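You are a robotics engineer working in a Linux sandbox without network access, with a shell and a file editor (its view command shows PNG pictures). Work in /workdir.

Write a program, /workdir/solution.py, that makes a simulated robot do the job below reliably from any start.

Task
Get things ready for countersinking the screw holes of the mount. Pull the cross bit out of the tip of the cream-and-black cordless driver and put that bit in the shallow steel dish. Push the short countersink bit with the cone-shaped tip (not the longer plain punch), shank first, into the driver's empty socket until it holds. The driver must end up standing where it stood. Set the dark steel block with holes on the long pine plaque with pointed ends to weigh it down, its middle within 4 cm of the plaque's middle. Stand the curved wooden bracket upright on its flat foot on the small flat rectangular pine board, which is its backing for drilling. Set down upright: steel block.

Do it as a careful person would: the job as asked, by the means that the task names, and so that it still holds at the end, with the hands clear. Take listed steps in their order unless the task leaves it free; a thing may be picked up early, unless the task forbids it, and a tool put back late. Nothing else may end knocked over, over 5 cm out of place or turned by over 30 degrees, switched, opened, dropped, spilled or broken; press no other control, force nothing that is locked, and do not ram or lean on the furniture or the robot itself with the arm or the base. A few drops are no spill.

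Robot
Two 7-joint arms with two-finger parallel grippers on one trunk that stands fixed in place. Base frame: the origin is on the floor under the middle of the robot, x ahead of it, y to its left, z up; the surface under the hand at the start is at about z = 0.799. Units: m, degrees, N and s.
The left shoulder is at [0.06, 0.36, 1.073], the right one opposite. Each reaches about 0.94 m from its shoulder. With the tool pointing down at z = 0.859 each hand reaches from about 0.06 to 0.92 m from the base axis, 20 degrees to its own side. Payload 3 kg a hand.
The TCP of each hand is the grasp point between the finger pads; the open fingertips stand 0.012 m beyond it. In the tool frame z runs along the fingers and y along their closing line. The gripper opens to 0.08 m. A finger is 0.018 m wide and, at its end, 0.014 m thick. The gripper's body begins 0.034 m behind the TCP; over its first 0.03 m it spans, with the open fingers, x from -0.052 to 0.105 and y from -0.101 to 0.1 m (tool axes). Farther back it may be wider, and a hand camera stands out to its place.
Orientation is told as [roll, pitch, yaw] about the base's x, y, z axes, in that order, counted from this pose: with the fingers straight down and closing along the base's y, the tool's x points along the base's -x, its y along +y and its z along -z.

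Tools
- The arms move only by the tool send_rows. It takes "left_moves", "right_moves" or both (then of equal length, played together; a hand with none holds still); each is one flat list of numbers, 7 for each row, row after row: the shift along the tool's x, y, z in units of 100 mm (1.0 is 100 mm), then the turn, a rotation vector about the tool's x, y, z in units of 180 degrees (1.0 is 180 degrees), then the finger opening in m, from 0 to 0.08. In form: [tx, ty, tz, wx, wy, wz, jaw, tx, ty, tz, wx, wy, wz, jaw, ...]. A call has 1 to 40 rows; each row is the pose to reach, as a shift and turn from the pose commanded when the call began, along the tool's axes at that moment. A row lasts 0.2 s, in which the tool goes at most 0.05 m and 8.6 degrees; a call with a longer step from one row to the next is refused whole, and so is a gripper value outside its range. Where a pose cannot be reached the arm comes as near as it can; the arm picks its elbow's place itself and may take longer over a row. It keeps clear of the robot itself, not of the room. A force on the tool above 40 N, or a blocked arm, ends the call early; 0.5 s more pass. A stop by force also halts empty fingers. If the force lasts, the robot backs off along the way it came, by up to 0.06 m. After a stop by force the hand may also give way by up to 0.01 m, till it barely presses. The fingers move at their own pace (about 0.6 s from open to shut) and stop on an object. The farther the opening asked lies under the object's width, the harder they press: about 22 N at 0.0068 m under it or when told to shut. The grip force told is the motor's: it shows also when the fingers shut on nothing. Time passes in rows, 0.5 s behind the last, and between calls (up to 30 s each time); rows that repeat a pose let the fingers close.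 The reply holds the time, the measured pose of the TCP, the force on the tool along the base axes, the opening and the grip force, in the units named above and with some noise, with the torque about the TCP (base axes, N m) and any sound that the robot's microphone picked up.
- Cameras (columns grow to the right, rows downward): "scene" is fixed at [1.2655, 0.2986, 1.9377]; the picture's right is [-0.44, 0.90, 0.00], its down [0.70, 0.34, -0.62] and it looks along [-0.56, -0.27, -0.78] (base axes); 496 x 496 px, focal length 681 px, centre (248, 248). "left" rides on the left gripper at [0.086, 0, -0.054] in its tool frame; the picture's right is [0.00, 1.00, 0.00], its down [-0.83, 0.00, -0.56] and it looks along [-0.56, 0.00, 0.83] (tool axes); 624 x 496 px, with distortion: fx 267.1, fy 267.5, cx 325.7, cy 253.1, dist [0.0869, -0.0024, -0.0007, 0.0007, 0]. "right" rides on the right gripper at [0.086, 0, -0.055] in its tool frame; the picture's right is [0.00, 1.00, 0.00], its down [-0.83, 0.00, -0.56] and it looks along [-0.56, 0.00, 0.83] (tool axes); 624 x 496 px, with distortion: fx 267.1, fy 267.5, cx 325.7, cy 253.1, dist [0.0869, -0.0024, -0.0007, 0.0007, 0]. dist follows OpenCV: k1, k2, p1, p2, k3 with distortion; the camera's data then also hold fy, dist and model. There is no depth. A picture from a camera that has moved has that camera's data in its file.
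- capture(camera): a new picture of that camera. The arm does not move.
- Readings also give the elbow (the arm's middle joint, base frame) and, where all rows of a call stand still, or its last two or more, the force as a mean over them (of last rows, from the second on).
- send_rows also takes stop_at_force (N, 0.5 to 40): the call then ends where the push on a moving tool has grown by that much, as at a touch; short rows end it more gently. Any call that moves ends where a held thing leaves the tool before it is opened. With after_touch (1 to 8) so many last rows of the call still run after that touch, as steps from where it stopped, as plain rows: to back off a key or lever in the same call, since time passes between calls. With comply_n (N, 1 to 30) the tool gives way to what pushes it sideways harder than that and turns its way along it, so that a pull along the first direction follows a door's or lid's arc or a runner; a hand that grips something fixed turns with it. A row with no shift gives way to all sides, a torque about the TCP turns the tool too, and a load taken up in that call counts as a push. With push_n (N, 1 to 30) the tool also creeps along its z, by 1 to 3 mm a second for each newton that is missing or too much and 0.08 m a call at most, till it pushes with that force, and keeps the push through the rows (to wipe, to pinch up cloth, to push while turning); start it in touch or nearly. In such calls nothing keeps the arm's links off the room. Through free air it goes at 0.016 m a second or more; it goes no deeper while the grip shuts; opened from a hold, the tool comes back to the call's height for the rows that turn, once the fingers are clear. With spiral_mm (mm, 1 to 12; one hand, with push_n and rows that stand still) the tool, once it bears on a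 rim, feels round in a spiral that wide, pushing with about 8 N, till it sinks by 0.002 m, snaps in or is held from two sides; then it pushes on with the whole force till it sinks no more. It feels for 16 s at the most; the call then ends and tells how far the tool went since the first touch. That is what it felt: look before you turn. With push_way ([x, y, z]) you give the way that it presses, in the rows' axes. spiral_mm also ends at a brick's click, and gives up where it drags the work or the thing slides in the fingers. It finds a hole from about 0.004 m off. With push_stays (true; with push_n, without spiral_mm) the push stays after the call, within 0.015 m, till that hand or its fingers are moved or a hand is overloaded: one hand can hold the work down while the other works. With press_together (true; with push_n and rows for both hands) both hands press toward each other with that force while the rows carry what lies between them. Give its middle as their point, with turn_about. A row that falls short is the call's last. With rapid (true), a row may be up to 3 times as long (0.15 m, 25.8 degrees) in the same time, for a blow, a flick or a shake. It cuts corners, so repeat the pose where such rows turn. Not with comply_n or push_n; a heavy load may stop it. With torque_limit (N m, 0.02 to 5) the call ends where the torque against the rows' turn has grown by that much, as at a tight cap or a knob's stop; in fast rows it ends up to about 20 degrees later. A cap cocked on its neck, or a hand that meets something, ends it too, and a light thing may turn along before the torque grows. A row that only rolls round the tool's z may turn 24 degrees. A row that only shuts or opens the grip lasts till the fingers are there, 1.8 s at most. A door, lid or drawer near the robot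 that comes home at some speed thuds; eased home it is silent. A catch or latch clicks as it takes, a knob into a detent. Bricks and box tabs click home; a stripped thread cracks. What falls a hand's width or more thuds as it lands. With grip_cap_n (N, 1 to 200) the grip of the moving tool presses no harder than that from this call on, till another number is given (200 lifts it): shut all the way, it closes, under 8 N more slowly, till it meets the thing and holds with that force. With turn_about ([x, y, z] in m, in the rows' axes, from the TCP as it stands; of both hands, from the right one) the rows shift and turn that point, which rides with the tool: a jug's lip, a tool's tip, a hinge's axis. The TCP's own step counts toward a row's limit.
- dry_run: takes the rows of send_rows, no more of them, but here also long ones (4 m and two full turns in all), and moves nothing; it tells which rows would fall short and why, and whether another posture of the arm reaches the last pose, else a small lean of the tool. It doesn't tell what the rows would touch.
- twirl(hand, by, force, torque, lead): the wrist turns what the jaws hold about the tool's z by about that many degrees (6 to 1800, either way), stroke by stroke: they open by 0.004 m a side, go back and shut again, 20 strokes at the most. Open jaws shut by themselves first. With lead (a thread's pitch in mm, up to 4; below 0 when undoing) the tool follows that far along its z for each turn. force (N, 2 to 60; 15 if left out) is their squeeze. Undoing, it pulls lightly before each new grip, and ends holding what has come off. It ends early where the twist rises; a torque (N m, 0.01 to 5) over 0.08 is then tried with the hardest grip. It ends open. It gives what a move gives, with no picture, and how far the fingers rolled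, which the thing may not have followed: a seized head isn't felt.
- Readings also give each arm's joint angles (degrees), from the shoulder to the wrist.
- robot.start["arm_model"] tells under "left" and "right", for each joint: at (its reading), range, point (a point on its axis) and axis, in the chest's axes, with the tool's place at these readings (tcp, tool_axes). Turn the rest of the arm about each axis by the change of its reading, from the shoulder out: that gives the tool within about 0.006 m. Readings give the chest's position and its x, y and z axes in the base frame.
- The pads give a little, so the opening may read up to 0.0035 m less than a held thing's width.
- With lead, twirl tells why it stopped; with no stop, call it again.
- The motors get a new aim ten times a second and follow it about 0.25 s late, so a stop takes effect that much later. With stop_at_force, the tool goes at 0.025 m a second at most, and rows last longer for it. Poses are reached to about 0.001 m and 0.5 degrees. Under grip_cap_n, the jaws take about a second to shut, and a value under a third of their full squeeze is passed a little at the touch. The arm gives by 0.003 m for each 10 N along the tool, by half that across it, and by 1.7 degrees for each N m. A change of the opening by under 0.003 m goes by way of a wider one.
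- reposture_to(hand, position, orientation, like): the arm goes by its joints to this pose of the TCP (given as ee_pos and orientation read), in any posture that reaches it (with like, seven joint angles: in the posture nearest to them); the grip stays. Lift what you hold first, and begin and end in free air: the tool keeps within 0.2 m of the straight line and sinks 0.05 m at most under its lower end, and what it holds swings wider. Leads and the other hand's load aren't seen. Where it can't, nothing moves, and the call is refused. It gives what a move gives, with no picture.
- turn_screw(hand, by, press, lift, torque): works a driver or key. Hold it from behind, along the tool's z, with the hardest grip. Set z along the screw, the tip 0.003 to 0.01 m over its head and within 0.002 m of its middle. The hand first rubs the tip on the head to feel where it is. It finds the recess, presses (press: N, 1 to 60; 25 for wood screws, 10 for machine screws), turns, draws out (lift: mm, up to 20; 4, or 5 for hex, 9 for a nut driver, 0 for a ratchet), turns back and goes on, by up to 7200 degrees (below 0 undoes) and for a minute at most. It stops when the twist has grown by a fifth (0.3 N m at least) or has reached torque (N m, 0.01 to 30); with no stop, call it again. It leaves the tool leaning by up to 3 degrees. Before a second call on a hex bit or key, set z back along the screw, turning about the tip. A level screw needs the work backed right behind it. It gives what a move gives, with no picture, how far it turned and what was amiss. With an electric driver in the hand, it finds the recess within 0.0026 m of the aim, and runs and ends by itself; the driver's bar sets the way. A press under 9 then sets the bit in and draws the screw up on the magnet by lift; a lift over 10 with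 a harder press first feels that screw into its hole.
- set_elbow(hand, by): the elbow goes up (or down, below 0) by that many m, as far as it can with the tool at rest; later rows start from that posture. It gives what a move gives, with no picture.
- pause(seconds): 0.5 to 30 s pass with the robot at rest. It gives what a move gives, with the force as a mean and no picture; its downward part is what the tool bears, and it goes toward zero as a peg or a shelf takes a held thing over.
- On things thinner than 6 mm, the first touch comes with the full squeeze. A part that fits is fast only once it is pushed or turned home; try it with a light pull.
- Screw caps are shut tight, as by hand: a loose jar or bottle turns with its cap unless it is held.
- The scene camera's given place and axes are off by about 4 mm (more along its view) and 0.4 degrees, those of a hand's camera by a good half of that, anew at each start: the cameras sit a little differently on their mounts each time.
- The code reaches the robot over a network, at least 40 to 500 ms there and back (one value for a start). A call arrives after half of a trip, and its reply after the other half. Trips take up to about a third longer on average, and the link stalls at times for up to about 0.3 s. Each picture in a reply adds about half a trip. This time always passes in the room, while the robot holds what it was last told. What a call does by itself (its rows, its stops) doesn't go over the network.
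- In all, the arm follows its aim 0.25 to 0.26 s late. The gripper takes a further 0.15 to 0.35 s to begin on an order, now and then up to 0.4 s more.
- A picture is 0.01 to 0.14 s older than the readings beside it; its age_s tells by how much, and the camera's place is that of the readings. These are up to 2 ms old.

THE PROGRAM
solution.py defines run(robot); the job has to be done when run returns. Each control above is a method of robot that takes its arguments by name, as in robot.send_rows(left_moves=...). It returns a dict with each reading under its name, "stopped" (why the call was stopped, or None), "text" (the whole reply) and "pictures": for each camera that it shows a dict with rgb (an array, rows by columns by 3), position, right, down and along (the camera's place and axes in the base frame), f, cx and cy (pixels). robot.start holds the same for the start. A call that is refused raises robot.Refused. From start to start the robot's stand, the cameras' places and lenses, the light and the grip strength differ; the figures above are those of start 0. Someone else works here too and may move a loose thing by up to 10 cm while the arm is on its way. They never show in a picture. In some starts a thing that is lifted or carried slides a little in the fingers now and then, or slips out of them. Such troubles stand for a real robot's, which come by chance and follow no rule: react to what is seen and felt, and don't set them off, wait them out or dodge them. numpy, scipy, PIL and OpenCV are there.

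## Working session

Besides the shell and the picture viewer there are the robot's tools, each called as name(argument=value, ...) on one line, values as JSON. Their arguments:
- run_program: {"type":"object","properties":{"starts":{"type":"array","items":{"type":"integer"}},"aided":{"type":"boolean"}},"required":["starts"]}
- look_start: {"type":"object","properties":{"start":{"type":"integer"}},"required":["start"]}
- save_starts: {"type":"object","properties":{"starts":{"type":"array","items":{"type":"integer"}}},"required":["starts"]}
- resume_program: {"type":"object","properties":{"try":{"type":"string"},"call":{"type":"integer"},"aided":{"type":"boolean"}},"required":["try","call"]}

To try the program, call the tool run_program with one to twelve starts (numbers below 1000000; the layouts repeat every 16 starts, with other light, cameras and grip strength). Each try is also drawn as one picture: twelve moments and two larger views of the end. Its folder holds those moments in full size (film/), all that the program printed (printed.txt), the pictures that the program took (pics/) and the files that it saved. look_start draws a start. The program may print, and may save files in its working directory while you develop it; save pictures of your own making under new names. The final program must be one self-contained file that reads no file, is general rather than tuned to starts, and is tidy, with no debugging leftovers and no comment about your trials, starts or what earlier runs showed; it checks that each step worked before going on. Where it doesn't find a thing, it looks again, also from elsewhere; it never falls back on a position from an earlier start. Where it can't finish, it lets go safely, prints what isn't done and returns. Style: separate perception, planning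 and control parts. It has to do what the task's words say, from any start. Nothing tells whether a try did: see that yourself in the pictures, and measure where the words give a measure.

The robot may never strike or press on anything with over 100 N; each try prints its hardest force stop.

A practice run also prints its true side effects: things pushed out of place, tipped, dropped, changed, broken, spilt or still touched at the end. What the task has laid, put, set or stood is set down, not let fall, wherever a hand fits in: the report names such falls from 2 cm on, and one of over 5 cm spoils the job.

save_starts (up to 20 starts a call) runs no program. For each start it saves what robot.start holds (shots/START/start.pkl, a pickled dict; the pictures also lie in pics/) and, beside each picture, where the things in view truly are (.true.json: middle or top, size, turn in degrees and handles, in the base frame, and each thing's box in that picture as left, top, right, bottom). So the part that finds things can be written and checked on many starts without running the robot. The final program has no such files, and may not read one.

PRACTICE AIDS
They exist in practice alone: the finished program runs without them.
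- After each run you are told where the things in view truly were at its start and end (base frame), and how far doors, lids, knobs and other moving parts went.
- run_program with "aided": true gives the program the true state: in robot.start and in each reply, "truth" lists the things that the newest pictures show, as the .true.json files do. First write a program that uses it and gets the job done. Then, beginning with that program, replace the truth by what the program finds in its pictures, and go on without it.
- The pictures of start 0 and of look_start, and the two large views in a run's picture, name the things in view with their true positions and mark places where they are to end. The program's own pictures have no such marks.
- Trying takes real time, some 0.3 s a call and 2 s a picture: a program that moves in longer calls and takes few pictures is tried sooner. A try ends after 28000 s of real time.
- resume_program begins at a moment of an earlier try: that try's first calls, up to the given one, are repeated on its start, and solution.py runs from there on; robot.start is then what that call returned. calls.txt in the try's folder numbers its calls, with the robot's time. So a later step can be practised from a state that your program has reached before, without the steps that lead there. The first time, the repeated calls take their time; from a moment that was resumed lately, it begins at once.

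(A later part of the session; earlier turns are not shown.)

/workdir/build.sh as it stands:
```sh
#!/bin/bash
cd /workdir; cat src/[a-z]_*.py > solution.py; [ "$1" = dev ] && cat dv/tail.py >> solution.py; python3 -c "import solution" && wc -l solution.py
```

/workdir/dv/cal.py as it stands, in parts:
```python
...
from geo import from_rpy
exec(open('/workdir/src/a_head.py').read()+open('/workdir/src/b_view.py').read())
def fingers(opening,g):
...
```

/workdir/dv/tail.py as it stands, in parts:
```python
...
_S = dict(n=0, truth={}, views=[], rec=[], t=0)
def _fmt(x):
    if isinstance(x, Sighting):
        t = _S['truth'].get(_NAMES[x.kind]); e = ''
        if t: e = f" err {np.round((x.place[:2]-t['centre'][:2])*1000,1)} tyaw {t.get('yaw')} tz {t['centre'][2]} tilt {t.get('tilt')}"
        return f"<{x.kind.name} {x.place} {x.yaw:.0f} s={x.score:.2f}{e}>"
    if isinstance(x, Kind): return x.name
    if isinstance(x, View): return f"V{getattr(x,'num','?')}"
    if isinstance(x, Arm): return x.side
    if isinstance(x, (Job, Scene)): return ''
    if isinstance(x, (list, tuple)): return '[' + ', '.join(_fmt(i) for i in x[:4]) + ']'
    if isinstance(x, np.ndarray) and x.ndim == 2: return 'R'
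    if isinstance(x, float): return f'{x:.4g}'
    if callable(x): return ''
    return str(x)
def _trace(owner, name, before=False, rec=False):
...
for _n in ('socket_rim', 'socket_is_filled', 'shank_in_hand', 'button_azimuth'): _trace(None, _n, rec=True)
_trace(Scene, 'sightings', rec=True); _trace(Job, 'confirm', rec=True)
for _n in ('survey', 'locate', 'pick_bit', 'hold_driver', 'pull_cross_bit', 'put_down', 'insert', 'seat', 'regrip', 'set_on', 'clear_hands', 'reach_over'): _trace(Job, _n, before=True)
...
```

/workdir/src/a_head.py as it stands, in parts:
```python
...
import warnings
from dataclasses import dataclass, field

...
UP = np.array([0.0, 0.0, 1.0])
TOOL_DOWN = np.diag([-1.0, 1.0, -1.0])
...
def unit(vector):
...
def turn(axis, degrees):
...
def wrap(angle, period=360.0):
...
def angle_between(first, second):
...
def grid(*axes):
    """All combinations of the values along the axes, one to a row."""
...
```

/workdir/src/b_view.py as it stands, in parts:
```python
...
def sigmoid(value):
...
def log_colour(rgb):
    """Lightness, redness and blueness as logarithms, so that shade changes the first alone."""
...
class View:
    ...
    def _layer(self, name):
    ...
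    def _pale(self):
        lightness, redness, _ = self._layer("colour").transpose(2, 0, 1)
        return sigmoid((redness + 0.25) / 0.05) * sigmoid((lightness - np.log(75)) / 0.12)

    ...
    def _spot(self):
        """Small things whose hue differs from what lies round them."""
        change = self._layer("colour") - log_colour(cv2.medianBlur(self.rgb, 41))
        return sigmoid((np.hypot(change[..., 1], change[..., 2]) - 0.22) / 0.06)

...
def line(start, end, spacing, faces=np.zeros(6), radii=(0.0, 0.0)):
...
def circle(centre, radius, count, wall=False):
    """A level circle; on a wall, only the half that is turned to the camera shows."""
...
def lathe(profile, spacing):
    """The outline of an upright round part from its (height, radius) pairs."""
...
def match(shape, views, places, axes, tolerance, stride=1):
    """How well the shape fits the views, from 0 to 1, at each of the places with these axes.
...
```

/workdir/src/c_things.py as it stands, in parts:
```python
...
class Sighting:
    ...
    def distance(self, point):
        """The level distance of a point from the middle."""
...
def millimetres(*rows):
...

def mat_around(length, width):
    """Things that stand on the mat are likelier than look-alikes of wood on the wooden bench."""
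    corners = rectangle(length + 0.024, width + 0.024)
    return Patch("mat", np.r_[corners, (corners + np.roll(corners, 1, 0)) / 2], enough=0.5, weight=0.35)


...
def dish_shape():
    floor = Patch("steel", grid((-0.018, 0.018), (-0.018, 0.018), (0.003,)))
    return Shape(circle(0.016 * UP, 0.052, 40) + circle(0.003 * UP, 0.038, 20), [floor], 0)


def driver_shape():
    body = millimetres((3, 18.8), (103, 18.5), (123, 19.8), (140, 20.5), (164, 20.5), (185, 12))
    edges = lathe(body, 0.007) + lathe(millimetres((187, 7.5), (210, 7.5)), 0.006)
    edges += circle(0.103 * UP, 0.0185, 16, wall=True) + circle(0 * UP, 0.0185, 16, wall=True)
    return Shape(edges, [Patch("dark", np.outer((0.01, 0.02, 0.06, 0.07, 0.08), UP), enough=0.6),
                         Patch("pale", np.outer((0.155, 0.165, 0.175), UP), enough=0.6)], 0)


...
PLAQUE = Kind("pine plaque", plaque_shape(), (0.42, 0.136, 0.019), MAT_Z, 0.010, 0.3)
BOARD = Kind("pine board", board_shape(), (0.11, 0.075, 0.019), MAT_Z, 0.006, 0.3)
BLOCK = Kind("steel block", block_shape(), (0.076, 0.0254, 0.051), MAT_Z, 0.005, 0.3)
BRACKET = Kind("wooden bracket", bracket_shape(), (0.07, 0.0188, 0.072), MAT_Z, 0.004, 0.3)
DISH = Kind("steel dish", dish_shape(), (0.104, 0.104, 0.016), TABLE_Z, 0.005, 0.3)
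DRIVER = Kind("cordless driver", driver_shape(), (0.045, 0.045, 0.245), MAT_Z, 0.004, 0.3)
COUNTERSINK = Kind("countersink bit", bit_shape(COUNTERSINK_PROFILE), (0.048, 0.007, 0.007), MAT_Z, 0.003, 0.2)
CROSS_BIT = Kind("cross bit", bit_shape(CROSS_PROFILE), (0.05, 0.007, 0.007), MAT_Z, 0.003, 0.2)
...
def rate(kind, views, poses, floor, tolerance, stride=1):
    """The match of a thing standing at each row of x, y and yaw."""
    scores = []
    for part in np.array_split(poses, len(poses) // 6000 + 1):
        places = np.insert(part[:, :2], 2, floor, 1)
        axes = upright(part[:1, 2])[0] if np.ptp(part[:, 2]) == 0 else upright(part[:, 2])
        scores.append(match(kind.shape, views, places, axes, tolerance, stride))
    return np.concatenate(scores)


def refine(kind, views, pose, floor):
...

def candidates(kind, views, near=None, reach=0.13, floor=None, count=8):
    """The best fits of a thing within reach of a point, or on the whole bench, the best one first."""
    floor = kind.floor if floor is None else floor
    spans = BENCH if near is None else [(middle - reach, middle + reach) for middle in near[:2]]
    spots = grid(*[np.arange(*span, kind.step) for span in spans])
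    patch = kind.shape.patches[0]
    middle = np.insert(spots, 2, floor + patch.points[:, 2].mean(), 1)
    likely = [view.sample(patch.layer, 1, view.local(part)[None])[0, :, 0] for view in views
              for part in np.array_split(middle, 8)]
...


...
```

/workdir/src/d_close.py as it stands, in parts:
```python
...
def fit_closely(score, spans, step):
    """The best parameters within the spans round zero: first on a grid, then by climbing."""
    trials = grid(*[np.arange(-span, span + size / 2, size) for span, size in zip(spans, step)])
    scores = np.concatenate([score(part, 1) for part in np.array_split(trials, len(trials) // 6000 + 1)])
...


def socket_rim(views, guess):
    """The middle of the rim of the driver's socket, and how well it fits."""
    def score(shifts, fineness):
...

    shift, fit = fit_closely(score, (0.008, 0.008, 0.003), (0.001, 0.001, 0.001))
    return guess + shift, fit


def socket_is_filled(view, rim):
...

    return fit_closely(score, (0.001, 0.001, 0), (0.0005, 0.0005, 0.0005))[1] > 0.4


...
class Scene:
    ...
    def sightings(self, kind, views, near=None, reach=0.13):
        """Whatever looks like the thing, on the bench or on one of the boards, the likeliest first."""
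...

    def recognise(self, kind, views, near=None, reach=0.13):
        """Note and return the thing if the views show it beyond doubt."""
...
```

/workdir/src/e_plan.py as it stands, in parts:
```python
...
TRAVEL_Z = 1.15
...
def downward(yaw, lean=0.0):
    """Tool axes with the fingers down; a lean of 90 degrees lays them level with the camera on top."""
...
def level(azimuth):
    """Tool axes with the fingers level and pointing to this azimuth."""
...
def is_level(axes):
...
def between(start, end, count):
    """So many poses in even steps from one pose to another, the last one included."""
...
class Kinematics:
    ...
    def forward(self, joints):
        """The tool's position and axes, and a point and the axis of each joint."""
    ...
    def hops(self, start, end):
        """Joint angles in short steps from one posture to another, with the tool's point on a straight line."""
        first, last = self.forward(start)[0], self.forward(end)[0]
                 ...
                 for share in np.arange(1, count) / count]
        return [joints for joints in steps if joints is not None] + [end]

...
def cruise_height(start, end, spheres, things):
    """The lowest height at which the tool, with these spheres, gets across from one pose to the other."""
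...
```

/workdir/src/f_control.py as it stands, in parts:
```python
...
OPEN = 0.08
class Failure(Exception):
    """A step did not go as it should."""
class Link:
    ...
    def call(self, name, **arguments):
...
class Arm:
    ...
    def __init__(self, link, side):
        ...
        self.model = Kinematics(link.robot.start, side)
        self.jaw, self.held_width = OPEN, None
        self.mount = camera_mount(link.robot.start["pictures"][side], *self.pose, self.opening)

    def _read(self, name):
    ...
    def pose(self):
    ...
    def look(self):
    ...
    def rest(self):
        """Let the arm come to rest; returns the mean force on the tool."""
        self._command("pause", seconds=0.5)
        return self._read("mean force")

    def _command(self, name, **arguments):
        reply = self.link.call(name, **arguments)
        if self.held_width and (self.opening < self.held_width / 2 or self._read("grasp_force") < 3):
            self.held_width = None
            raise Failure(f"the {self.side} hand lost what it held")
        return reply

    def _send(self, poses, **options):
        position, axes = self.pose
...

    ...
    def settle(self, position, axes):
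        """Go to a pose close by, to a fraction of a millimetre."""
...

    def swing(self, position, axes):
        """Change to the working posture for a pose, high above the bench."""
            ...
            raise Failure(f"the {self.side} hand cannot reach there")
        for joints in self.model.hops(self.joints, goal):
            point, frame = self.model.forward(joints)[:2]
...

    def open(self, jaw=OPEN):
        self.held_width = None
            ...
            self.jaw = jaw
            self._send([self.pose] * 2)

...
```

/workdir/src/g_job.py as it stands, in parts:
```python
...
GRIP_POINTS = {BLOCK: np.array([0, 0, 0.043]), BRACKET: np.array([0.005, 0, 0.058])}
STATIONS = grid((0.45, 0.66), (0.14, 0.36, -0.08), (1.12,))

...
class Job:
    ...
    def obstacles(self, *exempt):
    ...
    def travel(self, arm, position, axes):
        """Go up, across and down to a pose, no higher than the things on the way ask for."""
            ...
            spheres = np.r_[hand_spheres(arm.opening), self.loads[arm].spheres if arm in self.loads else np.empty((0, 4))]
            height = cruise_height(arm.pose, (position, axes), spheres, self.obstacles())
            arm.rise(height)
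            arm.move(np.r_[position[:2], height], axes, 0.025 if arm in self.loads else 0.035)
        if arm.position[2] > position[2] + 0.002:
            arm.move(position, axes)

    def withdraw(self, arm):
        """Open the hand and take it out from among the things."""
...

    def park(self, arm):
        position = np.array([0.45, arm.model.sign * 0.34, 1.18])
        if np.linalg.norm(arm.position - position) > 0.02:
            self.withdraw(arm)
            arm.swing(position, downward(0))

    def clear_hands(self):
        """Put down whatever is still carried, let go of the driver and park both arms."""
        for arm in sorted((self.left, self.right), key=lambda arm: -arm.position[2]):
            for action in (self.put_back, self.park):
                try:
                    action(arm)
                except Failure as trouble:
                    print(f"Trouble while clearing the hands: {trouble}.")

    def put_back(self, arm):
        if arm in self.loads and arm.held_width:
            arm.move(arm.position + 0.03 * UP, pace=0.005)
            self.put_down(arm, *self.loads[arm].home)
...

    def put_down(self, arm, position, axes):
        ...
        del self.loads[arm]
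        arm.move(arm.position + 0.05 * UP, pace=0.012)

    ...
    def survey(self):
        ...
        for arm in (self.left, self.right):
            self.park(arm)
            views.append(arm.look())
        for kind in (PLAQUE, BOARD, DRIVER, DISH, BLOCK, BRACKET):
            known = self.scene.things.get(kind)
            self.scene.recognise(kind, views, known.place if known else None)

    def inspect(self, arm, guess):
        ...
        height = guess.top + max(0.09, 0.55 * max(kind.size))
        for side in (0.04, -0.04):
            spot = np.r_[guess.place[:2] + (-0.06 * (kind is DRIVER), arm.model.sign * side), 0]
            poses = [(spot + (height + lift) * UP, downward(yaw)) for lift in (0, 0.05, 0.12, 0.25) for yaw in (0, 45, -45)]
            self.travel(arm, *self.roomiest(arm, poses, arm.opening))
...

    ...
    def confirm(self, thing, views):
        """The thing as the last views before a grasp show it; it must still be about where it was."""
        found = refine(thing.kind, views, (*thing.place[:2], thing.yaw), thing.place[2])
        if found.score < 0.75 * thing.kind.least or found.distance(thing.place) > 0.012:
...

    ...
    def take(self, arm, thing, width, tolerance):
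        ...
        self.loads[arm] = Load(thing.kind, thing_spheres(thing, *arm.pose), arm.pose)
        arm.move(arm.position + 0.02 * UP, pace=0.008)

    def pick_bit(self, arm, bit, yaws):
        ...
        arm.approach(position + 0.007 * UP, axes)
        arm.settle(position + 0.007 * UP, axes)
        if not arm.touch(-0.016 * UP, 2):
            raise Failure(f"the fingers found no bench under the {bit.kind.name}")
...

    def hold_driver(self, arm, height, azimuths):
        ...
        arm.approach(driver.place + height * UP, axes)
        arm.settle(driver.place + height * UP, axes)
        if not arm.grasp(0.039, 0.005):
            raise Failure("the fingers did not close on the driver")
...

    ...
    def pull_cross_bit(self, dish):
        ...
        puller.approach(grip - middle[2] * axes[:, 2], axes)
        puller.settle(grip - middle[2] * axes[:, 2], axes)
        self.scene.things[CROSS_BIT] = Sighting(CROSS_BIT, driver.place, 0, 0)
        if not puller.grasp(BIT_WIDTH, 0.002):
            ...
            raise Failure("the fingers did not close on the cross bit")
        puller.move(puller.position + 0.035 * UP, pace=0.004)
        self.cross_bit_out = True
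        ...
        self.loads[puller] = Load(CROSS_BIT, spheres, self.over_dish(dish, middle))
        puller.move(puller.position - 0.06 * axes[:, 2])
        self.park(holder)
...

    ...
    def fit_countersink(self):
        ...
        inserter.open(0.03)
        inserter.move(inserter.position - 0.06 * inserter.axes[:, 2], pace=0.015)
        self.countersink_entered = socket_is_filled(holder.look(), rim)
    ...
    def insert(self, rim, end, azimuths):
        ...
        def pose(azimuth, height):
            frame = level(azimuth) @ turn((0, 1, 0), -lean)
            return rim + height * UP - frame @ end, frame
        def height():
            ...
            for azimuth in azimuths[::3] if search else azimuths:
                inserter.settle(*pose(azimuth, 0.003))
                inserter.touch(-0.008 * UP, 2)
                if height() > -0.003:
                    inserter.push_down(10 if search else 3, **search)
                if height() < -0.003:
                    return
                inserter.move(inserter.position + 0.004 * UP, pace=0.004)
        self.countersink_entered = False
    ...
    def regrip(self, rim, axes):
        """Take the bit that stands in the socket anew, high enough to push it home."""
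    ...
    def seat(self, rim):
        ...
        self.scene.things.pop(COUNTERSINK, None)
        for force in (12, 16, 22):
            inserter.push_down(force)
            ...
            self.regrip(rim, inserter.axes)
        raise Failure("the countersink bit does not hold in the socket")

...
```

```bash
cd /workdir && python3 - <<'EOF'
def sub(f,a,b,n=1):
    s=open('src/'+f).read(); assert a in s,(f,a); open('src/'+f,'w').write(s.replace(a,b) if n==0 else s.replace(a,b,n))
sub('b_view.py','sigmoid((lightness - np.log(75)) / 0.12)','sigmoid((lightness - np.log(60)) / 0.12)')
sub('b_view.py','''        """Small things whose hue differs from what lies round them."""
        change = self._layer("colour") - log_colour(cv2.medianBlur(self.rgb, 41))
        return sigmoid((np.hypot(change[..., 1], change[..., 2]) - 0.22) / 0.06)''','''        """Small things that differ in hue from what lies round them, or are much darker."""
        change = self._layer("colour") - log_colour(cv2.medianBlur(self.rgb, 41))
        change[..., 0] = 0.4 * np.minimum(change[..., 0], 0)
        return sigmoid((np.linalg.norm(change, axis=2) - 0.22) / 0.06)''')
sub('c_things.py','circle(0.016 * UP, 0.052, 40) + circle(0.003 * UP, 0.038, 20)','circle(0.012 * UP, 0.0525, 40) + circle(0.001 * UP, 0.042, 24)')
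sub('c_things.py','''    body = millimetres((3, 18.8), (103, 18.5), (123, 19.8), (140, 20.5), (164, 20.5), (185, 12))
    edges = lathe(body, 0.007) + lathe(millimetres((187, 7.5), (210, 7.5)), 0.006)
    edges += circle(0.103 * UP, 0.0185, 16, wall=True) + circle(0 * UP, 0.0185, 16, wall=True)
''','''    body = millimetres((4, 19.7), (43, 19.9), (51, 18.4), (103, 18.5), (125, 20.6), (164, 20.7), (185, 12))
    edges = lathe(body, 0.007) + lathe(millimetres((187, 7.5), (210, 7.5)), 0.006)
    edges += [row for height in (0.004, 0.049, 0.106) for row in circle(height * UP, 0.0184, 12, wall=True)]
''')
sub('c_things.py','''def mat_around(length, width):
    """Things that stand on the mat are likelier than look-alikes of wood on the wooden bench."""''','''def mat_around(length, width):
    """Things on the mat are likelier than their look-alikes on the bare bench."""''')
sub('c_things.py','''    scores = []
    for part in np.array_split(poses, len(poses) // 6000 + 1):''','''    scores, shape = [], kind.shape
    if floor > kind.floor:
        shape = replace(shape, patches=[patch for patch in shape.patches if patch.layer != "mat"])
    for part in np.array_split(poses, len(poses) // 6000 + 1):''')
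sub('c_things.py','scores.append(match(kind.shape, views','scores.append(match(shape, views')
sub('a_head.py','from dataclasses import dataclass, field','from dataclasses import dataclass, field, replace')
sub('d_close.py','''def socket_rim(views, guess):
    """The middle of the rim of the driver's socket, and how well it fits."""''','''def socket_rim(views, guess):
    """The middle of the rim of the standing driver's socket, and how well it fits."""''')
sub('d_close.py','(0.008, 0.008, 0.003), (0.001, 0.001, 0.001))','(0.008, 0.008, 0), (0.001, 0.001, 0))')
sub('d_close.py','''    trials = grid(*[np.arange(-span, span + size / 2, size) for span, size in zip(spans, step)])''','''    trials = grid(*[np.arange(-span, span + size / 2, size) if span else (0,) for span, size in zip(spans, step)])''')
sub('d_close.py','(0.001, 0.001, 0), (0.0005, 0.0005, 0.0005))','(0.001, 0.001, 0), (0.0005, 0.0005, 0))')

# control: commanded pose is tracked
sub('f_control.py','''        self.jaw, self.held_width = OPEN, None
''','''        self.aim, self.jaw, self.held_width = self.pose, OPEN, None
''')
s=open('src/f_control.py').read()
a=s.index('    def _send(self'); b=s.index('    def swing(self')
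s=s[:a]+'''    def _send(self, poses, way=None, **options):
        """Play the poses as rows. Along the way, if one is given, the tool may end elsewhere than it was sent."""
        position, axes = self.aim
        rows = [[*10 * (point - position) @ axes, *Rotation.from_matrix(axes.T @ frame).as_rotvec() / np.pi, self.jaw]
                for point, frame in poses]
        reply = self.link.call("send_rows", **{f"{self.side}_moves": np.ravel(rows).tolist()}, **options)
        position, axes = poses[-1]
        if way is not None:
            position = position + way * ((self.position - position) @ way)
        arrived = np.linalg.norm(self.position - position) < 0.006 and angle_between(self.axes, axes) < 4
        self.aim = (position, axes) if arrived else self.pose
        self._check_hold()
        return arrived, reply["stopped"]

    def _path(self, position, axes, pace):
        axes = self.aim[1] if axes is None else axes
        count = max(np.linalg.norm(position - self.aim[0]) / pace, angle_between(self.aim[1], axes) / 7, 1)
        return between(self.aim, (position, axes), min(int(np.ceil(count)), 40))

    def move(self, position, axes=None, pace=0.035, **options):
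        """Go straight to a pose through free air."""
        arrived, stopped = self._send(self._path(position, axes, pace), **options)
        if stopped or not arrived:
            self.aim = self.pose
            raise Failure(f"the {self.side} hand did not get where it should ({stopped or 'it fell short'})")

    def shift(self, offset, pace=0.035):
        self.move(self.aim[0] + offset, pace=pace)

    def rise(self, height):
        if self.aim[0][2] < height - 0.002:
            self.shift((height - self.aim[0][2]) * UP)

    def approach(self, position, axes=None):
        """Go to a pose close to things, and stop at any touch."""
        self.move(position, axes, 0.005, stop_at_force=4)

    def touch(self, offset, force):
        """Move slowly by the offset at the most; returns whether the force grew by so much on the way."""
        return bool(self._send(self._path(self.aim[0] + offset, None, 0.002), unit(offset), stop_at_force=force)[1])

    def push_down(self, force, rows, **options):
        """Push down with this force for so many rows."""
        self._send([self.aim] * rows, UP, push_n=force, push_way=(-UP @ self.aim[1]).tolist(), **options)
        if options:
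            self.aim = self.pose

'''+s[b:]
s=s.replace('''        self._command("pause", seconds=0.5)
        return self._read("mean force")

    def _command(self, name, **arguments):
        reply = self.link.call(name, **arguments)
        if self.held_width''','''        self.link.call("pause", seconds=0.5)
        self._check_hold()
        return self._read("mean force")

    def _check_hold(self):
        if self.held_width''').replace('''lost what it held")
        return reply
''','''lost what it held")
''')
a=s.index('        for joints in self.model.hops'); b=s.index('    def open(self')
s=s[:a]+'''        hops = [(*self.model.forward(joints)[:2], joints) for joints in self.model.hops(self.joints, goal)]
        for point, frame, joints in hops + [(position, axes, goal)]:
            with warnings.catch_warnings():
                warnings.simplefilter("ignore")
                orientation = Rotation.from_matrix(frame @ TOOL_DOWN).as_euler("xyz", degrees=True)
            stopped = self.link.call("reposture_to", hand=self.side, position=point.tolist(),
                                     orientation=orientation.tolist(), like=joints.tolist())["stopped"]
            self.aim = self.pose if stopped else (point, frame)
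            self._check_hold()
            if stopped:
                raise Failure(f"the {self.side} arm was stopped ({stopped})")

'''+s[b:]
s=s.replace('self._send([self.pose] * 2)','self._send([self.aim] * 2)')
open('src/f_control.py','w').write(s)
sub('e_plan.py','''"""Joint angles in short steps from one posture to another, with the tool's point on a straight line."""''','''"""Joint angles on the way from one posture to another, with the tool's point on a straight line."""''')
sub('e_plan.py','if joints is not None] + [end]','if joints is not None]')

f='g_job.py'
sub(f,'''            height = cruise_height(arm.pose, (position, axes), spheres, self.obstacles())
            arm.rise(height)
            arm.move(np.r_[position[:2], height], axes, 0.025 if arm in self.loads else 0.035)
        if arm.position[2] > position[2] + 0.002:
            arm.move(position, axes)''','''            height = cruise_height(arm.aim, (position, axes), spheres, self.obstacles())
            arm.rise(height)
            arm.move(np.r_[position[:2], height], axes, 0.025 if arm in self.loads else 0.035)
        if arm.aim[0][2] > position[2] + 0.001:
            arm.move(position, axes)''')
s=open('src/'+f).read()
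a=s.index('    def withdraw(self'); b=s.index('    def clear_hands')
s=s[:a]+'''    def park(self, arm):
        """Let go, draw the hand out from among the things and leave the bench to the other arm."""
        position = PARKING * (1, arm.model.sign, 1)
        if np.linalg.norm(arm.position - position) < 0.02:
            return
        arm.open(arm.jaw or min(arm.opening + 0.016, OPEN))
        if is_level(arm.axes) and arm.position[2] < TRAVEL_Z - 0.02:
            arm.open()
            arm.shift(-0.08 * arm.axes[:, 2])
        arm.rise(TRAVEL_Z)
        arm.open()
        arm.swing(position, downward(0))

'''+s[b:]
open('src/'+f,'w').write(s)
sub(f,'STATIONS = grid','PARKING, OVERVIEW = np.array([0.40, 0.46, 1.18]), np.array([0.47, 0.15, 1.18])\nSTATIONS = grid')
sub(f,'arm.move(arm.position + 0.03 * UP, pace=0.005)','arm.shift(0.03 * UP, 0.005)')
sub(f,'arm.move(arm.position + 0.05 * UP, pace=0.012)','arm.shift(0.05 * UP, 0.012)')
sub(f,'arm.move(arm.position + 0.02 * UP, pace=0.008)','arm.shift(0.02 * UP, 0.008)')
sub(f,'''            self.park(arm)
            views.append(arm.look())
        for kind in (PLAQUE, BOARD, DRIVER, DISH, BLOCK, BRACKET):
            known = self.scene.things.get(kind)
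            self.scene.recognise(kind, views, known.place if known else None)''','''            self.travel(arm, OVERVIEW * (1, arm.model.sign, 1), downward(0))
            views.append(arm.look())
            self.park(arm)
        for kind in (PLAQUE, BOARD, DRIVER, DISH, BLOCK, BRACKET):
            self.scene.update(kind, views)''')
sub('d_close.py','''    def recognise(self''','''    def update(self, kind, views):
        """Keep what is known of a thing if views from afar agree with it, else take the likeliest place."""
        known = self.things.get(kind)
        if not known or refit(known, views).score < 0.75 * kind.least:
            found = self.sightings(kind, views, known.place if known else None)
            if found:
                self.things[kind] = found[0]

    def recognise(self''')
sub('c_things.py','''def candidates(''','''def refit(thing, views):
    return refine(thing.kind, views, (*thing.place[:2], thing.yaw), thing.place[2])


def candidates(''')
sub(f,'found = refine(thing.kind, views, (*thing.place[:2], thing.yaw), thing.place[2])','found = refit(thing, views)')
sub(f,'''        for side in (0.04, -0.04):
            spot = np.r_[guess.place[:2] + (-0.06 * (kind is DRIVER), arm.model.sign * side), 0]
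            poses = [(spot + (height + lift) * UP, downward(yaw)) for lift in (0, 0.05, 0.12, 0.25) for yaw in (0, 45, -45)]''','''        for offset in ((-0.035, 0.04), (0.025, -0.04)):
            spot = np.r_[guess.place[:2] + np.multiply(offset, (1, arm.model.sign)), height]
            poses = [(spot + lift * UP, downward(yaw)) for lift in (0, 0.05, 0.12, 0.25) for yaw in (0, 45, -45)]''')
sub(f,'''        arm.settle(position + 0.007 * UP, axes)
''','')
sub(f,'''        arm.settle(driver.place + height * UP, axes)
''','')
sub(f,'''        puller.settle(grip - middle[2] * axes[:, 2], axes)
''','')
sub(f,'puller.move(puller.position + 0.035 * UP, pace=0.004)','puller.shift(0.035 * UP, 0.004)')
sub(f,'puller.move(puller.position - 0.06 * axes[:, 2])','puller.shift(-0.06 * axes[:, 2])')
sub(f,'inserter.move(inserter.position - 0.06 * inserter.axes[:, 2], pace=0.015)','inserter.shift(-0.06 * inserter.axes[:, 2], 0.015)')
sub(f,'''                inserter.settle(*pose(azimuth, 0.003))
                inserter.touch(-0.008 * UP, 2)
                if height() > -0.003:
                    inserter.push_down(10 if search else 3, **search)
                if height() < -0.003:
                    return
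                inserter.move(inserter.position + 0.004 * UP, pace=0.004)''','''                inserter.move(*pose(azimuth, 0.004), pace=0.004)
                inserter.touch(-0.011 * UP, 2)
                if height() > -0.004:
                    inserter.push_down(10 if search else 3, 5, **search)
                if height() < -0.004:
                    return
                inserter.touch(0.008 * UP, 20)''')
sub(f,'frame = level(azimuth) @ turn((0, 1, 0), -lean)','frame = level(azimuth) @ turn((0, 1, 0), -lean * (abs(lean) > 6))')
s=open('src/'+f).read()
a=s.index('        for force in (12, 16, 22):'); b=s.index('        raise Failure("the countersink bit does not hold')
s=s[:a]+'''        for force in (12, 16, 20):
            inserter.push_down(force, 10)
            if inserter.is_anchored(3):
                return
            self.regrip(rim, inserter.aim[1])
'''+s[b:]
open('src/'+f,'w').write(s)
sub('f_control.py','''    def swing(self''','''    def is_anchored(self, force):
        """Ease off and pull upwards, little by little; returns whether what is held stays put under this force."""
        seated = self.position[2]
        for _ in range(12):
            pull = -self.rest()[2]
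            if self.position[2] > seated + 0.004:
                break
            if pull > force:
                self.touch(-0.0005 * pull * UP, 20)
                return True
            self.touch(max(0.00035 * (force + 0.8 - pull), 0.0007) * UP, 20)
        return False

    def swing(self''')
sub('c_things.py','MAT_Z, 0.004, 0.3)\nDISH','MAT_Z, 0.004, 0.45)\nDISH')
sub('c_things.py','MAT_Z, 0.003, 0.2)','MAT_Z, 0.003, 0.3)',0)
s=open('dv/tail.py').read()
s=s.replace("_trace(Scene, 'sightings', rec=True)","_trace(Arm, 'is_anchored'); _trace(Scene, 'sightings', rec=True)").replace("def _fmt(x):\n","def _fmt(x):\n    if isinstance(x, list) and x and isinstance(x[0], Sighting): x = [x[0]] + [y for y in x if y.distance(x[0].place) > 0.015 or abs(wrap(y.yaw - x[0].yaw, y.kind.shape.period or 360)) > 45][:2]\n")
open('dv/tail.py','w').write(s)
EOF
./build.sh dev
```

```text
1341 solution.py
```

run_program(starts=[1,2,3,4,7,12], aided=true)

```text
start 1: the program ran to its end; ended at 539 s after 310 calls; force stops 0; side effects: none; picture: runs/019_start1/film.png
truly, at the start (base frame, m): driver socket middle [0.65, -0.12, 1.0], turned to 0.0 degrees (shut 0.0, open 360.0); steel dish top [0.62, -0.28, 0.801], turned -90.0 degrees; countersink bit middle [0.672, 0.108, 0.805], turned 101.0 degrees; steel setup block middle [0.602, 0.268, 0.827], turned -55.0 degrees; pine plaque middle [0.538, 0.099, 0.811], turned -90.0 degrees; wooden bracket middle [0.683, 0.267, 0.838], turned 11.0 degrees; pine blank middle [0.4, 0.2, 0.812], turned -90.0 degrees; cross bit middle [0.65, -0.12, 1.021], turned -90.0 degrees; driver forward button middle [0.65, -0.143, 0.954], slid to -0.0 (shut 0.0, open 0.003); driver reverse button middle [0.65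, -0.143, 0.934], slid to -0.0 (shut 0.0, open 0.003); cordless driver middle [0.65, -0.12, 0.894], turned -90.0 degrees; cutting mat middle [0.566, 0.107, 0.8], turned -90.0 degrees; slotted pine stand middle [0.853, 0.285, 0.843], turned -90.0 degrees
truly, at the end (base frame, m): driver socket middle [0.649, -0.12, 1.0], turned to 6.6 degrees (shut 0.0, open 360.0); steel dish top [0.62, -0.281, 0.801], turned -90.0 degrees; countersink bit middle [0.649, -0.12, 1.02], turned 105.0 degrees; steel setup block middle [0.538, 0.103, 0.846], turned -56.0 degrees; pine plaque middle [0.538, 0.099, 0.811], turned -90.0 degrees; wooden bracket middle [0.4, 0.201, 0.857], turned 90.0 degrees; pine blank middle [0.4, 0.2, 0.812], turned -90.0 degrees; wax sponge middle [0.42, -0.54, 0.813]; sanding block middle [0.55, -0.43, 0.814], turned -20.0 degrees; ruler middle [0.365, 0.66, 0.8], turned -88.0 degrees
truly, parts that move: driver socket turns from 0 (shut) to 360 (open) degrees: 0 at the start, 0 to 6.6 on the way, 6.6 at the end; driver forward button slides from 0 (shut) to 3 (open) mm: -0 at the start, -0 to -0 on the way, -0 at the end; driver reverse button slides from 0 (shut) to 3 (open) mm: -0 at the start, -0 to -0 on the way, -0 at the end; screw case catch turns from 0 (shut) to 80 (open) degrees: -0 at the start, -0 to -0 on the way, -0 at the end; screw case lid turns from 0 (shut) to 115 (open) degrees: -0 at the start, -0 to -0 on the way, -0 at the end; lamp shade turns from -20 (shut) to 50 (open) degrees: 0 at the start, 0 to 0 on the way, 0 at the end
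The job is done.

start 2: the program ran to its end; ended at 278 s after 193 calls; force stops 0; side effects: none; picture: runs/019_start2/film.png
truly, at the start (base frame, m): driver socket middle [0.65, -0.17, 1.0], turned to 0.0 degrees (shut 0.0, open 360.0); steel dish top [0.62, -0.33, 0.801], turned -90.0 degrees; countersink bit middle [0.672, 0.058, 0.805], turned 101.0 degrees; steel setup block middle [0.602, 0.218, 0.827], turned -55.0 degrees; pine plaque middle [0.538, 0.049, 0.811], turned -90.0 degrees; wooden bracket middle [0.683, 0.217, 0.838], turned 11.0 degrees; pine blank middle [0.4, 0.15, 0.812], turned -90.0 degrees; cross bit middle [0.65, -0.17, 1.021], turned -90.0 degrees; driver forward button middle [0.65, -0.193, 0.954], slid to -0.0 (shut 0.0, open 0.003); driver reverse button middle [0.65, -0.193, 0.934], slid to -0.0 (shut 0.0, open 0.003); cordless driver middle [0.65, -0.17, 0.894], turned -90.0 degrees; blue screwdriver middle [0.414, -0.282, 0.815], turned 26.0 degrees; steel dish middle [0.62, -0.33, 0.807], turned -90.0 degrees; centre punch middle [0.458, -0.072, 0.806], turned 42.0 degrees; sanding block middle [0.55, -0.48, 0.814], turned -20.0 degrees; slotted pine stand middle [0.853, 0.235, 0.843], turned -90.0 degrees
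truly, at the end (base frame, m): driver socket middle [0.65, -0.17, 1.0], turned to -0.2 degrees (shut 0.0, open 360.0); steel dish top [0.62, -0.329, 0.801], turned -90.0 degrees; countersink bit middle [0.672, 0.058, 0.805], turned 101.0 degrees; steel setup block middle [0.602, 0.218, 0.827], turned -55.0 degrees; pine plaque middle [0.538, 0.049, 0.811], turned -90.0 degrees; wooden bracket middle [0.399, 0.15, 0.857], turned 90.0 degrees; pine blank middle [0.4, 0.15, 0.812], turned -90.0 degrees; wax sponge middle [0.42, -0.59, 0.813]; sanding block middle [0.55, -0.48, 0.814], turned -20.0 degrees; ruler middle [0.365, 0.61, 0.8], turned -88.0 degrees; blue screwdriver middle [0.414, -0.282, 0.815], turned 26.0 degrees; driver forward button middle [0.65, -0.193, 0.954], slid to -0.0 (shut 0.0, open 0.003); driver reverse button middle [0.65, -0.193, 0.934], slid to -0.0 (shut 0.0, open 0.003)
truly, parts that move: driver socket turns from 0 (shut) to 360 (open) degrees: 0 at the start, -0.2 to 0 on the way, -0.2 at the end; driver forward button slides from 0 (shut) to 3 (open) mm: -0 at the start, -0 to -0 on the way, -0 at the end; driver reverse button slides from 0 (shut) to 3 (open) mm: -0 at the start, -0 to -0 on the way, -0 at the end; hilt button slides from 0 (shut) to 2 (open) mm: -0 at the start, -0 to -0 on the way, -0 at the end; screw case catch turns from 0 (shut) to 80 (open) degrees: -0 at the start, -0 to -0 on the way, -0 at the end; screw case lid turns from 0 (shut) to 115 (open) degrees: -0 at the start, -0 to -0 on the way, -0 at the end; lamp shade turns from -20 (shut) to 50 (open) degrees: 0 at the start, 0 to 0 on the way, 0 at the end
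socket: the left hand did not get where it should (it fell short).
Trouble while clearing the hands: the left hand did not get where it should (it fell short).
Trouble while trying to push the countersink bit into the socket: the left hand did not get where it should (it fell short).
Trouble while clearing the hands: the left hand did not get where it should (it fell short).
Trouble while trying to push the countersink bit into the socket: the left hand did not get where it should (it fell short).
Trouble while clearing the hands: the left hand did not get where it should (it fell short).
Trouble while trying to push the countersink bit into the socket: the left hand did not get where it should (it fell short).
Trouble while clearing the hands: the left hand did not get where it should (it fell short).
Trouble while trying to push the countersink bit into the socket: the left hand did not get where it should (it fell short).
Trouble while clearing the hands: the left hand did not get where it should (it fell short).
Trouble while trying to set the steel block on the plaque: the left hand did not get where it should (it fell short).
Trouble while clearing the hands: the left hand did not get where it should (it fell short).
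Trouble while trying to set the steel block on the plaque: the left hand did not get where it should (it fell short).
Trouble while clearing the hands: the left hand did not get where it should (it fell short).
Trouble while trying to set the steel block on the plaque: the left hand did not get where it should (it fell short).
Trouble while clearing the hands: the left hand did not get where it should (it fell short).
Trouble while trying to set the steel block on the plaque: the left hand did not get where it should (it fell short).
Trouble while clearing the hands: the left hand did not get where it should (it fell short).
Trouble while trying to set the steel block on the plaque: the left hand did not get where it should (it fell short).
Trouble while clearing the hands: the left hand did not get where it should (it fell short).
Trouble while trying to set the steel block on the plaque: the left hand did not get where it should (it fell short).
Trouble while clearing the hands: the left hand did not get where it should (it fell short).
Trouble while trying to stand the bracket on the board: the left hand did not get where it should (it fell short).
Not done: push the countersink bit into the socket; set the steel block on the plaque.

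start 3: the program ran to its end; ended at 513 s after 339 calls; force stops 0; side effects: none; picture: runs/019_start3/film.png
truly, at the start (base frame, m): driver socket middle [0.7, -0.17, 1.0], turned to 0.0 degrees (shut 0.0, open 360.0); steel dish top [0.67, -0.33, 0.801], turned -90.0 degrees; countersink bit middle [0.722, 0.058, 0.805], turned 101.0 degrees; steel setup block middle [0.652, 0.218, 0.827], turned -55.0 degrees; pine plaque middle [0.588, 0.049, 0.811], turned -90.0 degrees; wooden bracket middle [0.733, 0.217, 0.838], turned 11.0 degrees; pine blank middle [0.45, 0.15, 0.812], turned -90.0 degrees; cross bit middle [0.7, -0.17, 1.021], turned -90.0 degrees; driver forward button middle [0.7, -0.193, 0.954], slid to -0.0 (shut 0.0, open 0.003); driver reverse button middle [0.7, -0.193, 0.934], slid to -0.0 (shut 0.0, open 0.003); cordless driver middle [0.7, -0.17, 0.894], turned -90.0 degrees; steel dish middle [0.67, -0.33, 0.807], turned -90.0 degrees; sanding block middle [0.6, -0.48, 0.814], turned -20.0 degrees; blue screwdriver middle [0.464, -0.282, 0.815], turned 26.0 degrees; paste wax tin lid middle [0.74, -0.51, 0.83], turned -90.0 degrees; paste wax tin middle [0.74, -0.51, 0.816], turned -90.0 degrees
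truly, at the end (base frame, m): driver socket middle [0.7, -0.17, 1.0], turned to 0.0 degrees (shut 0.0, open 360.0); steel dish top [0.67, -0.332, 0.801], turned -90.0 degrees; countersink bit middle [0.722, 0.058, 0.805], turned 101.0 degrees; steel setup block middle [0.588, 0.05, 0.846], turned -55.0 degrees; pine plaque middle [0.588, 0.049, 0.811], turned -90.0 degrees; wooden bracket middle [0.449, 0.152, 0.857], turned 90.0 degrees; pine blank middle [0.45, 0.15, 0.812], turned -90.0 degrees; wax sponge middle [0.47, -0.59, 0.813]; ruler middle [0.415, 0.61, 0.8], turned -88.0 degrees; sanding block middle [0.6, -0.48, 0.814], turned -20.0 degrees; blue screwdriver middle [0.464, -0.282, 0.815], turned 26.0 degrees
truly, parts that move: driver socket turns from 0 (shut) to 360 (open) degrees: 0 at the start, 0 to 0 on the way, 0 at the end; driver forward button slides from 0 (shut) to 3 (open) mm: -0 at the start, -0 to -0 on the way, -0 at the end; driver reverse button slides from 0 (shut) to 3 (open) mm: -0 at the start, -0 to -0 on the way, -0 at the end; screw case catch turns from 0 (shut) to 80 (open) degrees: -0 at the start, -0 to -0 on the way, -0 at the end; screw case lid turns from 0 (shut) to 115 (open) degrees: -0 at the start, -0 to -0 on the way, -0 at the end; lamp shade turns from -20 (shut) to 50 (open) degrees: 0 at the start, 0 to 0 on the way, 0 at the end; hilt button slides from 0 (shut) to 2 (open) mm: -0 at the start, -0 to -0 on the way, -0 at the end
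: the right hand has no room to work there.
Trouble while trying to put the cross bit in the dish: the right hand did not get where it should (it fell short).
Trouble while clearing the hands: the right hand did not get where it should (it fell short).
Trouble while trying to put the cross bit in the dish: the right hand did not get where it should (it fell short).
Trouble while clearing the hands: the right hand did not get where it should (it fell short).
Trouble while trying to put the cross bit in the dish: the right hand did not get where it should (it fell short).
Trouble while clearing the hands: the right hand did not get where it should (it fell short).
Trouble while trying to push the countersink bit into the socket: the right hand did not get where it should (it fell short).
Trouble while clearing the hands: the right hand did not get where it should (it fell short).
Trouble while trying to push the countersink bit into the socket: the right hand did not get where it should (it fell short).
Trouble while clearing the hands: the right hand did not get where it should (it fell short).
Trouble while trying to push the countersink bit into the socket: the right hand did not get where it should (it fell short).
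Trouble while clearing the hands: the right hand did not get where it should (it fell short).
Trouble while trying to push the countersink bit into the socket: the right hand did not get where it should (it fell short).
Trouble while clearing the hands: the right hand did not get where it should (it fell short).
Trouble while trying to push the countersink bit into the socket: the right hand did not get where it should (it fell short).
Trouble while clearing the hands: the right hand did not get where it should (it fell short).
Trouble while trying to push the countersink bit into the socket: the right hand did not get where it should (it fell short).
Trouble while clearing the hands: the right hand did not get where it should (it fell short).
Trouble while trying to set the steel block on the plaque: the right hand did not get where it should (it fell short).
Trouble while clearing the hands: the right hand did not get where it should (it fell short).
Trouble while trying to set the steel block on the plaque: the right hand did not get where it should (it fell short).
Trouble while clearing the hands: the right hand did not get where it should (it fell short).
Not done: put the cross bit in the dish; push the countersink bit into the socket.

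start 4: the program ran to its end; ended at 384 s after 274 calls; force stops 0; side effects: none; picture: runs/019_start4/film.png
truly, at the start (base frame, m): driver socket middle [0.65, -0.12, 1.0], turned to 0.0 degrees (shut 0.0, open 360.0); steel dish top [0.62, -0.28, 0.801], turned -90.0 degrees; countersink bit middle [0.672, 0.108, 0.805], turned 101.0 degrees; steel setup block middle [0.602, 0.268, 0.827], turned -55.0 degrees; pine plaque middle [0.538, 0.099, 0.811], turned -90.0 degrees; wooden bracket middle [0.683, 0.267, 0.838], turned 11.0 degrees; pine blank middle [0.4, 0.2, 0.812], turned -90.0 degrees; cross bit middle [0.65, -0.12, 1.021], turned -90.0 degrees; driver forward button middle [0.65, -0.143, 0.954], slid to -0.0 (shut 0.0, open 0.003); cordless driver middle [0.65, -0.12, 0.894], turned -90.0 degrees; steel dish middle [0.62, -0.28, 0.807], turned -90.0 degrees
truly, at the end (base frame, m): driver socket middle [0.65, -0.12, 1.0], turned to -0.0 degrees (shut 0.0, open 360.0); steel dish top [0.621, -0.28, 0.801], turned -90.0 degrees; countersink bit middle [0.672, 0.108, 0.805], turned 101.0 degrees; steel setup block middle [0.539, 0.098, 0.846], turned -55.0 degrees; pine plaque middle [0.538, 0.099, 0.811], turned -90.0 degrees; wooden bracket middle [0.399, 0.201, 0.857], turned 90.0 degrees; pine blank middle [0.4, 0.2, 0.812], turned -90.0 degrees; wax sponge middle [0.42, -0.54, 0.813]; sanding block middle [0.55, -0.43, 0.814], turned -20.0 degrees
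truly, parts that move: driver socket turns from 0 (shut) to 360 (open) degrees: 0 at the start, 0 to 0 on the way, -0 at the end; driver forward button slides from 0 (shut) to 3 (open) mm: -0 at the start, -0 to -0 on the way, -0 at the end; driver reverse button slides from 0 (shut) to 3 (open) mm: -0 at the start, -0 to -0 on the way, -0 at the end; hilt button slides from 0 (shut) to 2 (open) mm: -0 at the start, -0 to -0 on the way, -0 at the end; screw case catch turns from 0 (shut) to 80 (open) degrees: -0 at the start, -0 to -0 on the way, -0 at the end; screw case lid turns from 0 (shut) to 115 (open) degrees: -0 at the start, -0 to -0 on the way, -0 at the end; lamp shade turns from -20 (shut) to 50 (open) degrees: 0 at the start, 0 to 0 on the way, 0 at the end
nd did not get where it should (it fell short).
Trouble while clearing the hands: the right hand did not get where it should (it fell short).
Trouble while trying to put the cross bit in the dish: the right hand did not get where it should (it fell short).
Trouble while clearing the hands: the right hand did not get where it should (it fell short).
Trouble while trying to put the cross bit in the dish: the right hand did not get where it should (it fell short).
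Trouble while clearing the hands: the right hand did not get where it should (it fell short).
Trouble while trying to put the cross bit in the dish: the right hand did not get where it should (it fell short).
Trouble while clearing the hands: the right hand did not get where it should (it fell short).
Trouble while trying to put the cross bit in the dish: the right hand did not get where it should (it fell short).
Trouble while clearing the hands: the right hand did not get where it should (it fell short).
Trouble while trying to push the countersink bit into the socket: the right hand did not get where it should (it fell short).
Trouble while clearing the hands: the right hand did not get where it should (it fell short).
Trouble while trying to push the countersink bit into the socket: the right hand did not get where it should (it fell short).
Trouble while clearing the hands: the right hand did not get where it should (it fell short).
Trouble while trying to push the countersink bit into the socket: the right hand did not get where it should (it fell short).
Trouble while clearing the hands: the right hand did not get where it should (it fell short).
Trouble while trying to push the countersink bit into the socket: the right hand did not get where it should (it fell short).
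Trouble while clearing the hands: the right hand did not get where it should (it fell short).
Trouble while trying to push the countersink bit into the socket: the right hand did not get where it should (it fell short).
Trouble while clearing the hands: the right hand did not get where it should (it fell short).
Trouble while trying to push the countersink bit into the socket: the right hand did not get where it should (it fell short).
Trouble while clearing the hands: the right hand did not get where it should (it fell short).
Trouble while trying to set the steel block on the plaque: the right hand did not get where it should (it fell short).
Not done: put the cross bit in the dish; push the countersink bit into the socket.

start 7: the program ran to its end; ended at 433 s after 268 calls; force stops 0; side effects: none; picture: runs/019_start7/film.png
truly, at the start (base frame, m): driver socket middle [0.65, -0.12, 1.0], turned to 0.0 degrees (shut 0.0, open 360.0); steel dish top [0.62, -0.28, 0.801], turned -90.0 degrees; countersink bit middle [0.672, 0.108, 0.805], turned 101.0 degrees; steel setup block middle [0.602, 0.268, 0.827], turned -55.0 degrees; pine plaque middle [0.538, 0.099, 0.811], turned -90.0 degrees; wooden bracket middle [0.683, 0.267, 0.838], turned 11.0 degrees; pine blank middle [0.4, 0.2, 0.812], turned -90.0 degrees; cross bit middle [0.65, -0.12, 1.021], turned -90.0 degrees; driver forward button middle [0.65, -0.143, 0.954], slid to -0.0 (shut 0.0, open 0.003); driver reverse button middle [0.65, -0.143, 0.934], slid to -0.0 (shut 0.0, open 0.003); cordless driver middle [0.65, -0.12, 0.894], turned -90.0 degrees; steel dish middle [0.62, -0.28, 0.807], turned -90.0 degrees; cutting mat middle [0.566, 0.107, 0.8], turned -90.0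 degrees; slotted pine stand middle [0.853, 0.285, 0.843], turned -90.0 degrees; screw case lid middle [0.809, 0.076, 0.82], turned to -0.0 degrees (shut 0.0, open 115.0); blue screwdriver middle [0.414, -0.232, 0.815], turned 26.0 degrees
truly, at the end (base frame, m): driver socket middle [0.65, -0.12, 1.0], turned to -0.0 degrees (shut 0.0, open 360.0); steel dish top [0.62, -0.281, 0.801], turned -90.0 degrees; countersink bit middle [0.672, 0.108, 0.805], turned 101.0 degrees; steel setup block middle [0.54, 0.1, 0.846], turned -55.0 degrees; pine plaque middle [0.538, 0.099, 0.811], turned -90.0 degrees; wooden bracket middle [0.4, 0.199, 0.857], turned 90.0 degrees; pine blank middle [0.4, 0.2, 0.812], turned -90.0 degrees; wax sponge middle [0.42, -0.54, 0.813]; sanding block middle [0.55, -0.43, 0.814], turned -20.0 degrees
truly, parts that move: driver socket turns from 0 (shut) to 360 (open) degrees: 0 at the start, 0 to 0 on the way, -0 at the end; driver forward button slides from 0 (shut) to 3 (open) mm: -0 at the start, -0 to -0 on the way, -0 at the end; driver reverse button slides from 0 (shut) to 3 (open) mm: -0 at the start, -0 to -0 on the way, -0 at the end; screw case lid turns from 0 (shut) to 115 (open) degrees: -0 at the start, -0 to -0 on the way, -0 at the end; hilt button slides from 0 (shut) to 2 (open) mm: -0 at the start, -0 to -0 on the way, -0 at the end; screw case catch turns from 0 (shut) to 80 (open) degrees: -0 at the start, -0 to -0 on the way, -0 at the end; lamp shade turns from -20 (shut) to 50 (open) degrees: 0 at the start, 0 to 0 on the way, 0 at the end
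Trouble while trying to put the cross bit in the dish: the right hand did not get where it should (it fell short).
Trouble while clearing the hands: the right hand did not get where it should (it fell short).
Trouble while trying to put the cross bit in the dish: the right hand did not get where it should (it fell short).
Trouble while clearing the hands: the right hand did not get where it should (it fell short).
Trouble while trying to put the cross bit in the dish: the right hand did not get where it should (it fell short).
Trouble while clearing the hands: the right hand did not get where it should (it fell short).
Trouble while trying to put the cross bit in the dish: the right hand did not get where it should (it fell short).
Trouble while clearing the hands: the right hand did not get where it should (it fell short).
Trouble while trying to put the cross bit in the dish: the right hand did not get where it should (it fell short).
Trouble while clearing the hands: the right hand did not get where it should (it fell short).
Trouble while trying to push the countersink bit into the socket: the right hand did not get where it should (it fell short).
Trouble while clearing the hands: the right hand did not get where it should (it fell short).
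Trouble while trying to push the countersink bit into the socket: the right hand did not get where it should (it fell short).
Trouble while clearing the hands: the right hand did not get where it should (it fell short).
Trouble while trying to push the countersink bit into the socket: the right hand did not get where it should (it fell short).
Trouble while clearing the hands: the right hand did not get where it should (it fell short).
Trouble while trying to push the countersink bit into the socket: the right hand did not get where it should (it fell short).
Trouble while clearing the hands: the right hand did not get where it should (it fell short).
Trouble while trying to push the countersink bit into the socket: the right hand did not get where it should (it fell short).
Trouble while clearing the hands: the right hand did not get where it should (it fell short).
Trouble while trying to push the countersink bit into the socket: the right hand did not get where it should (it fell short).
Not done: put the cross bit in the dish; push the countersink bit into the socket.

start 12: the program ran to its end; ended at 882 s after 592 calls; force stops 0; side effects: punch was pushed out of place; picture: runs/019_start12/film.png
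truly, at the start (base frame, m): driver socket middle [0.65, -0.12, 1.0], turned to 0.0 degrees (shut 0.0, open 360.0); steel dish top [0.62, -0.28, 0.801], turned -90.0 degrees; countersink bit middle [0.672, 0.108, 0.805], turned 101.0 degrees; steel setup block middle [0.602, 0.268, 0.827], turned -55.0 degrees; pine plaque middle [0.538, 0.099, 0.811], turned -90.0 degrees; wooden bracket middle [0.683, 0.267, 0.838], turned 11.0 degrees; pine blank middle [0.4, 0.2, 0.812], turned -90.0 degrees; cross bit middle [0.65, -0.12, 1.021], turned -90.0 degrees; driver forward button middle [0.65, -0.143, 0.954], slid to -0.0 (shut 0.0, open 0.003); driver reverse button middle [0.65, -0.143, 0.934], slid to -0.0 (shut 0.0, open 0.003); cordless driver middle [0.65, -0.12, 0.894], turned -90.0 degrees; blue screwdriver middle [0.414, -0.232, 0.815], turned 26.0 degrees; centre punch middle [0.458, -0.022, 0.806], turned 42.0 degrees; steel dish middle [0.62, -0.28, 0.807], turned -90.0 degrees
truly, at the end (base frame, m): driver socket middle [0.65, -0.12, 1.0], turned to -0.0 degrees (shut 0.0, open 360.0); steel dish top [0.62, -0.28, 0.801], turned -90.0 degrees; countersink bit middle [0.675, 0.109, 0.806], turned 17.0 degrees; steel setup block middle [0.539, 0.101, 0.846], turned -55.0 degrees; pine plaque middle [0.538, 0.099, 0.811], turned -90.0 degrees; wooden bracket middle [0.4, 0.2, 0.857], turned 90.0 degrees; pine blank middle [0.4, 0.2, 0.812], turned -90.0 degrees; wax sponge middle [0.42, -0.54, 0.813]; sanding block middle [0.55, -0.43, 0.814], turned -20.0 degrees
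truly, parts that move: driver socket turns from 0 (shut) to 360 (open) degrees: 0 at the start, 0 to 0 on the way, -0 at the end; driver forward button slides from 0 (shut) to 3 (open) mm: -0 at the start, -0 to -0 on the way, -0 at the end; driver reverse button slides from 0 (shut) to 3 (open) mm: -0 at the start, -0 to -0 on the way, -0 at the end; hilt button slides from 0 (shut) to 2 (open) mm: -0 at the start, -0 to -0 on the way, -0 at the end; screw case catch turns from 0 (shut) to 80 (open) degrees: -0 at the start, -0 to -0 on the way, -0 at the end; screw case lid turns from 0 (shut) to 115 (open) degrees: -0 at the start, -0 to -0 on the way, -0 at the end; lamp shade turns from -20 (shut) to 50 (open) degrees: 0 at the start, 0 to 0 on the way, 0 at the end
Trouble while trying to put the cross bit in the dish: the right hand has no room to work there.
Trouble while trying to push the countersink bit into the socket: the countersink bit is no longer where it was.
Trouble while trying to push the countersink bit into the socket: the cordless driver is no longer where it was.
Trouble while trying to push the countersink bit into the socket: the cordless driver is no longer where it was.
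Trouble while trying to push the countersink bit into the socket: the countersink bit is no longer where it was.
Trouble while trying to push the countersink bit into the socket: the cordless driver is no longer where it was.
Trouble while trying to push the countersink bit into the socket: the cordless driver is no longer where it was.
Not done: push the countersink bit into the socket.
```

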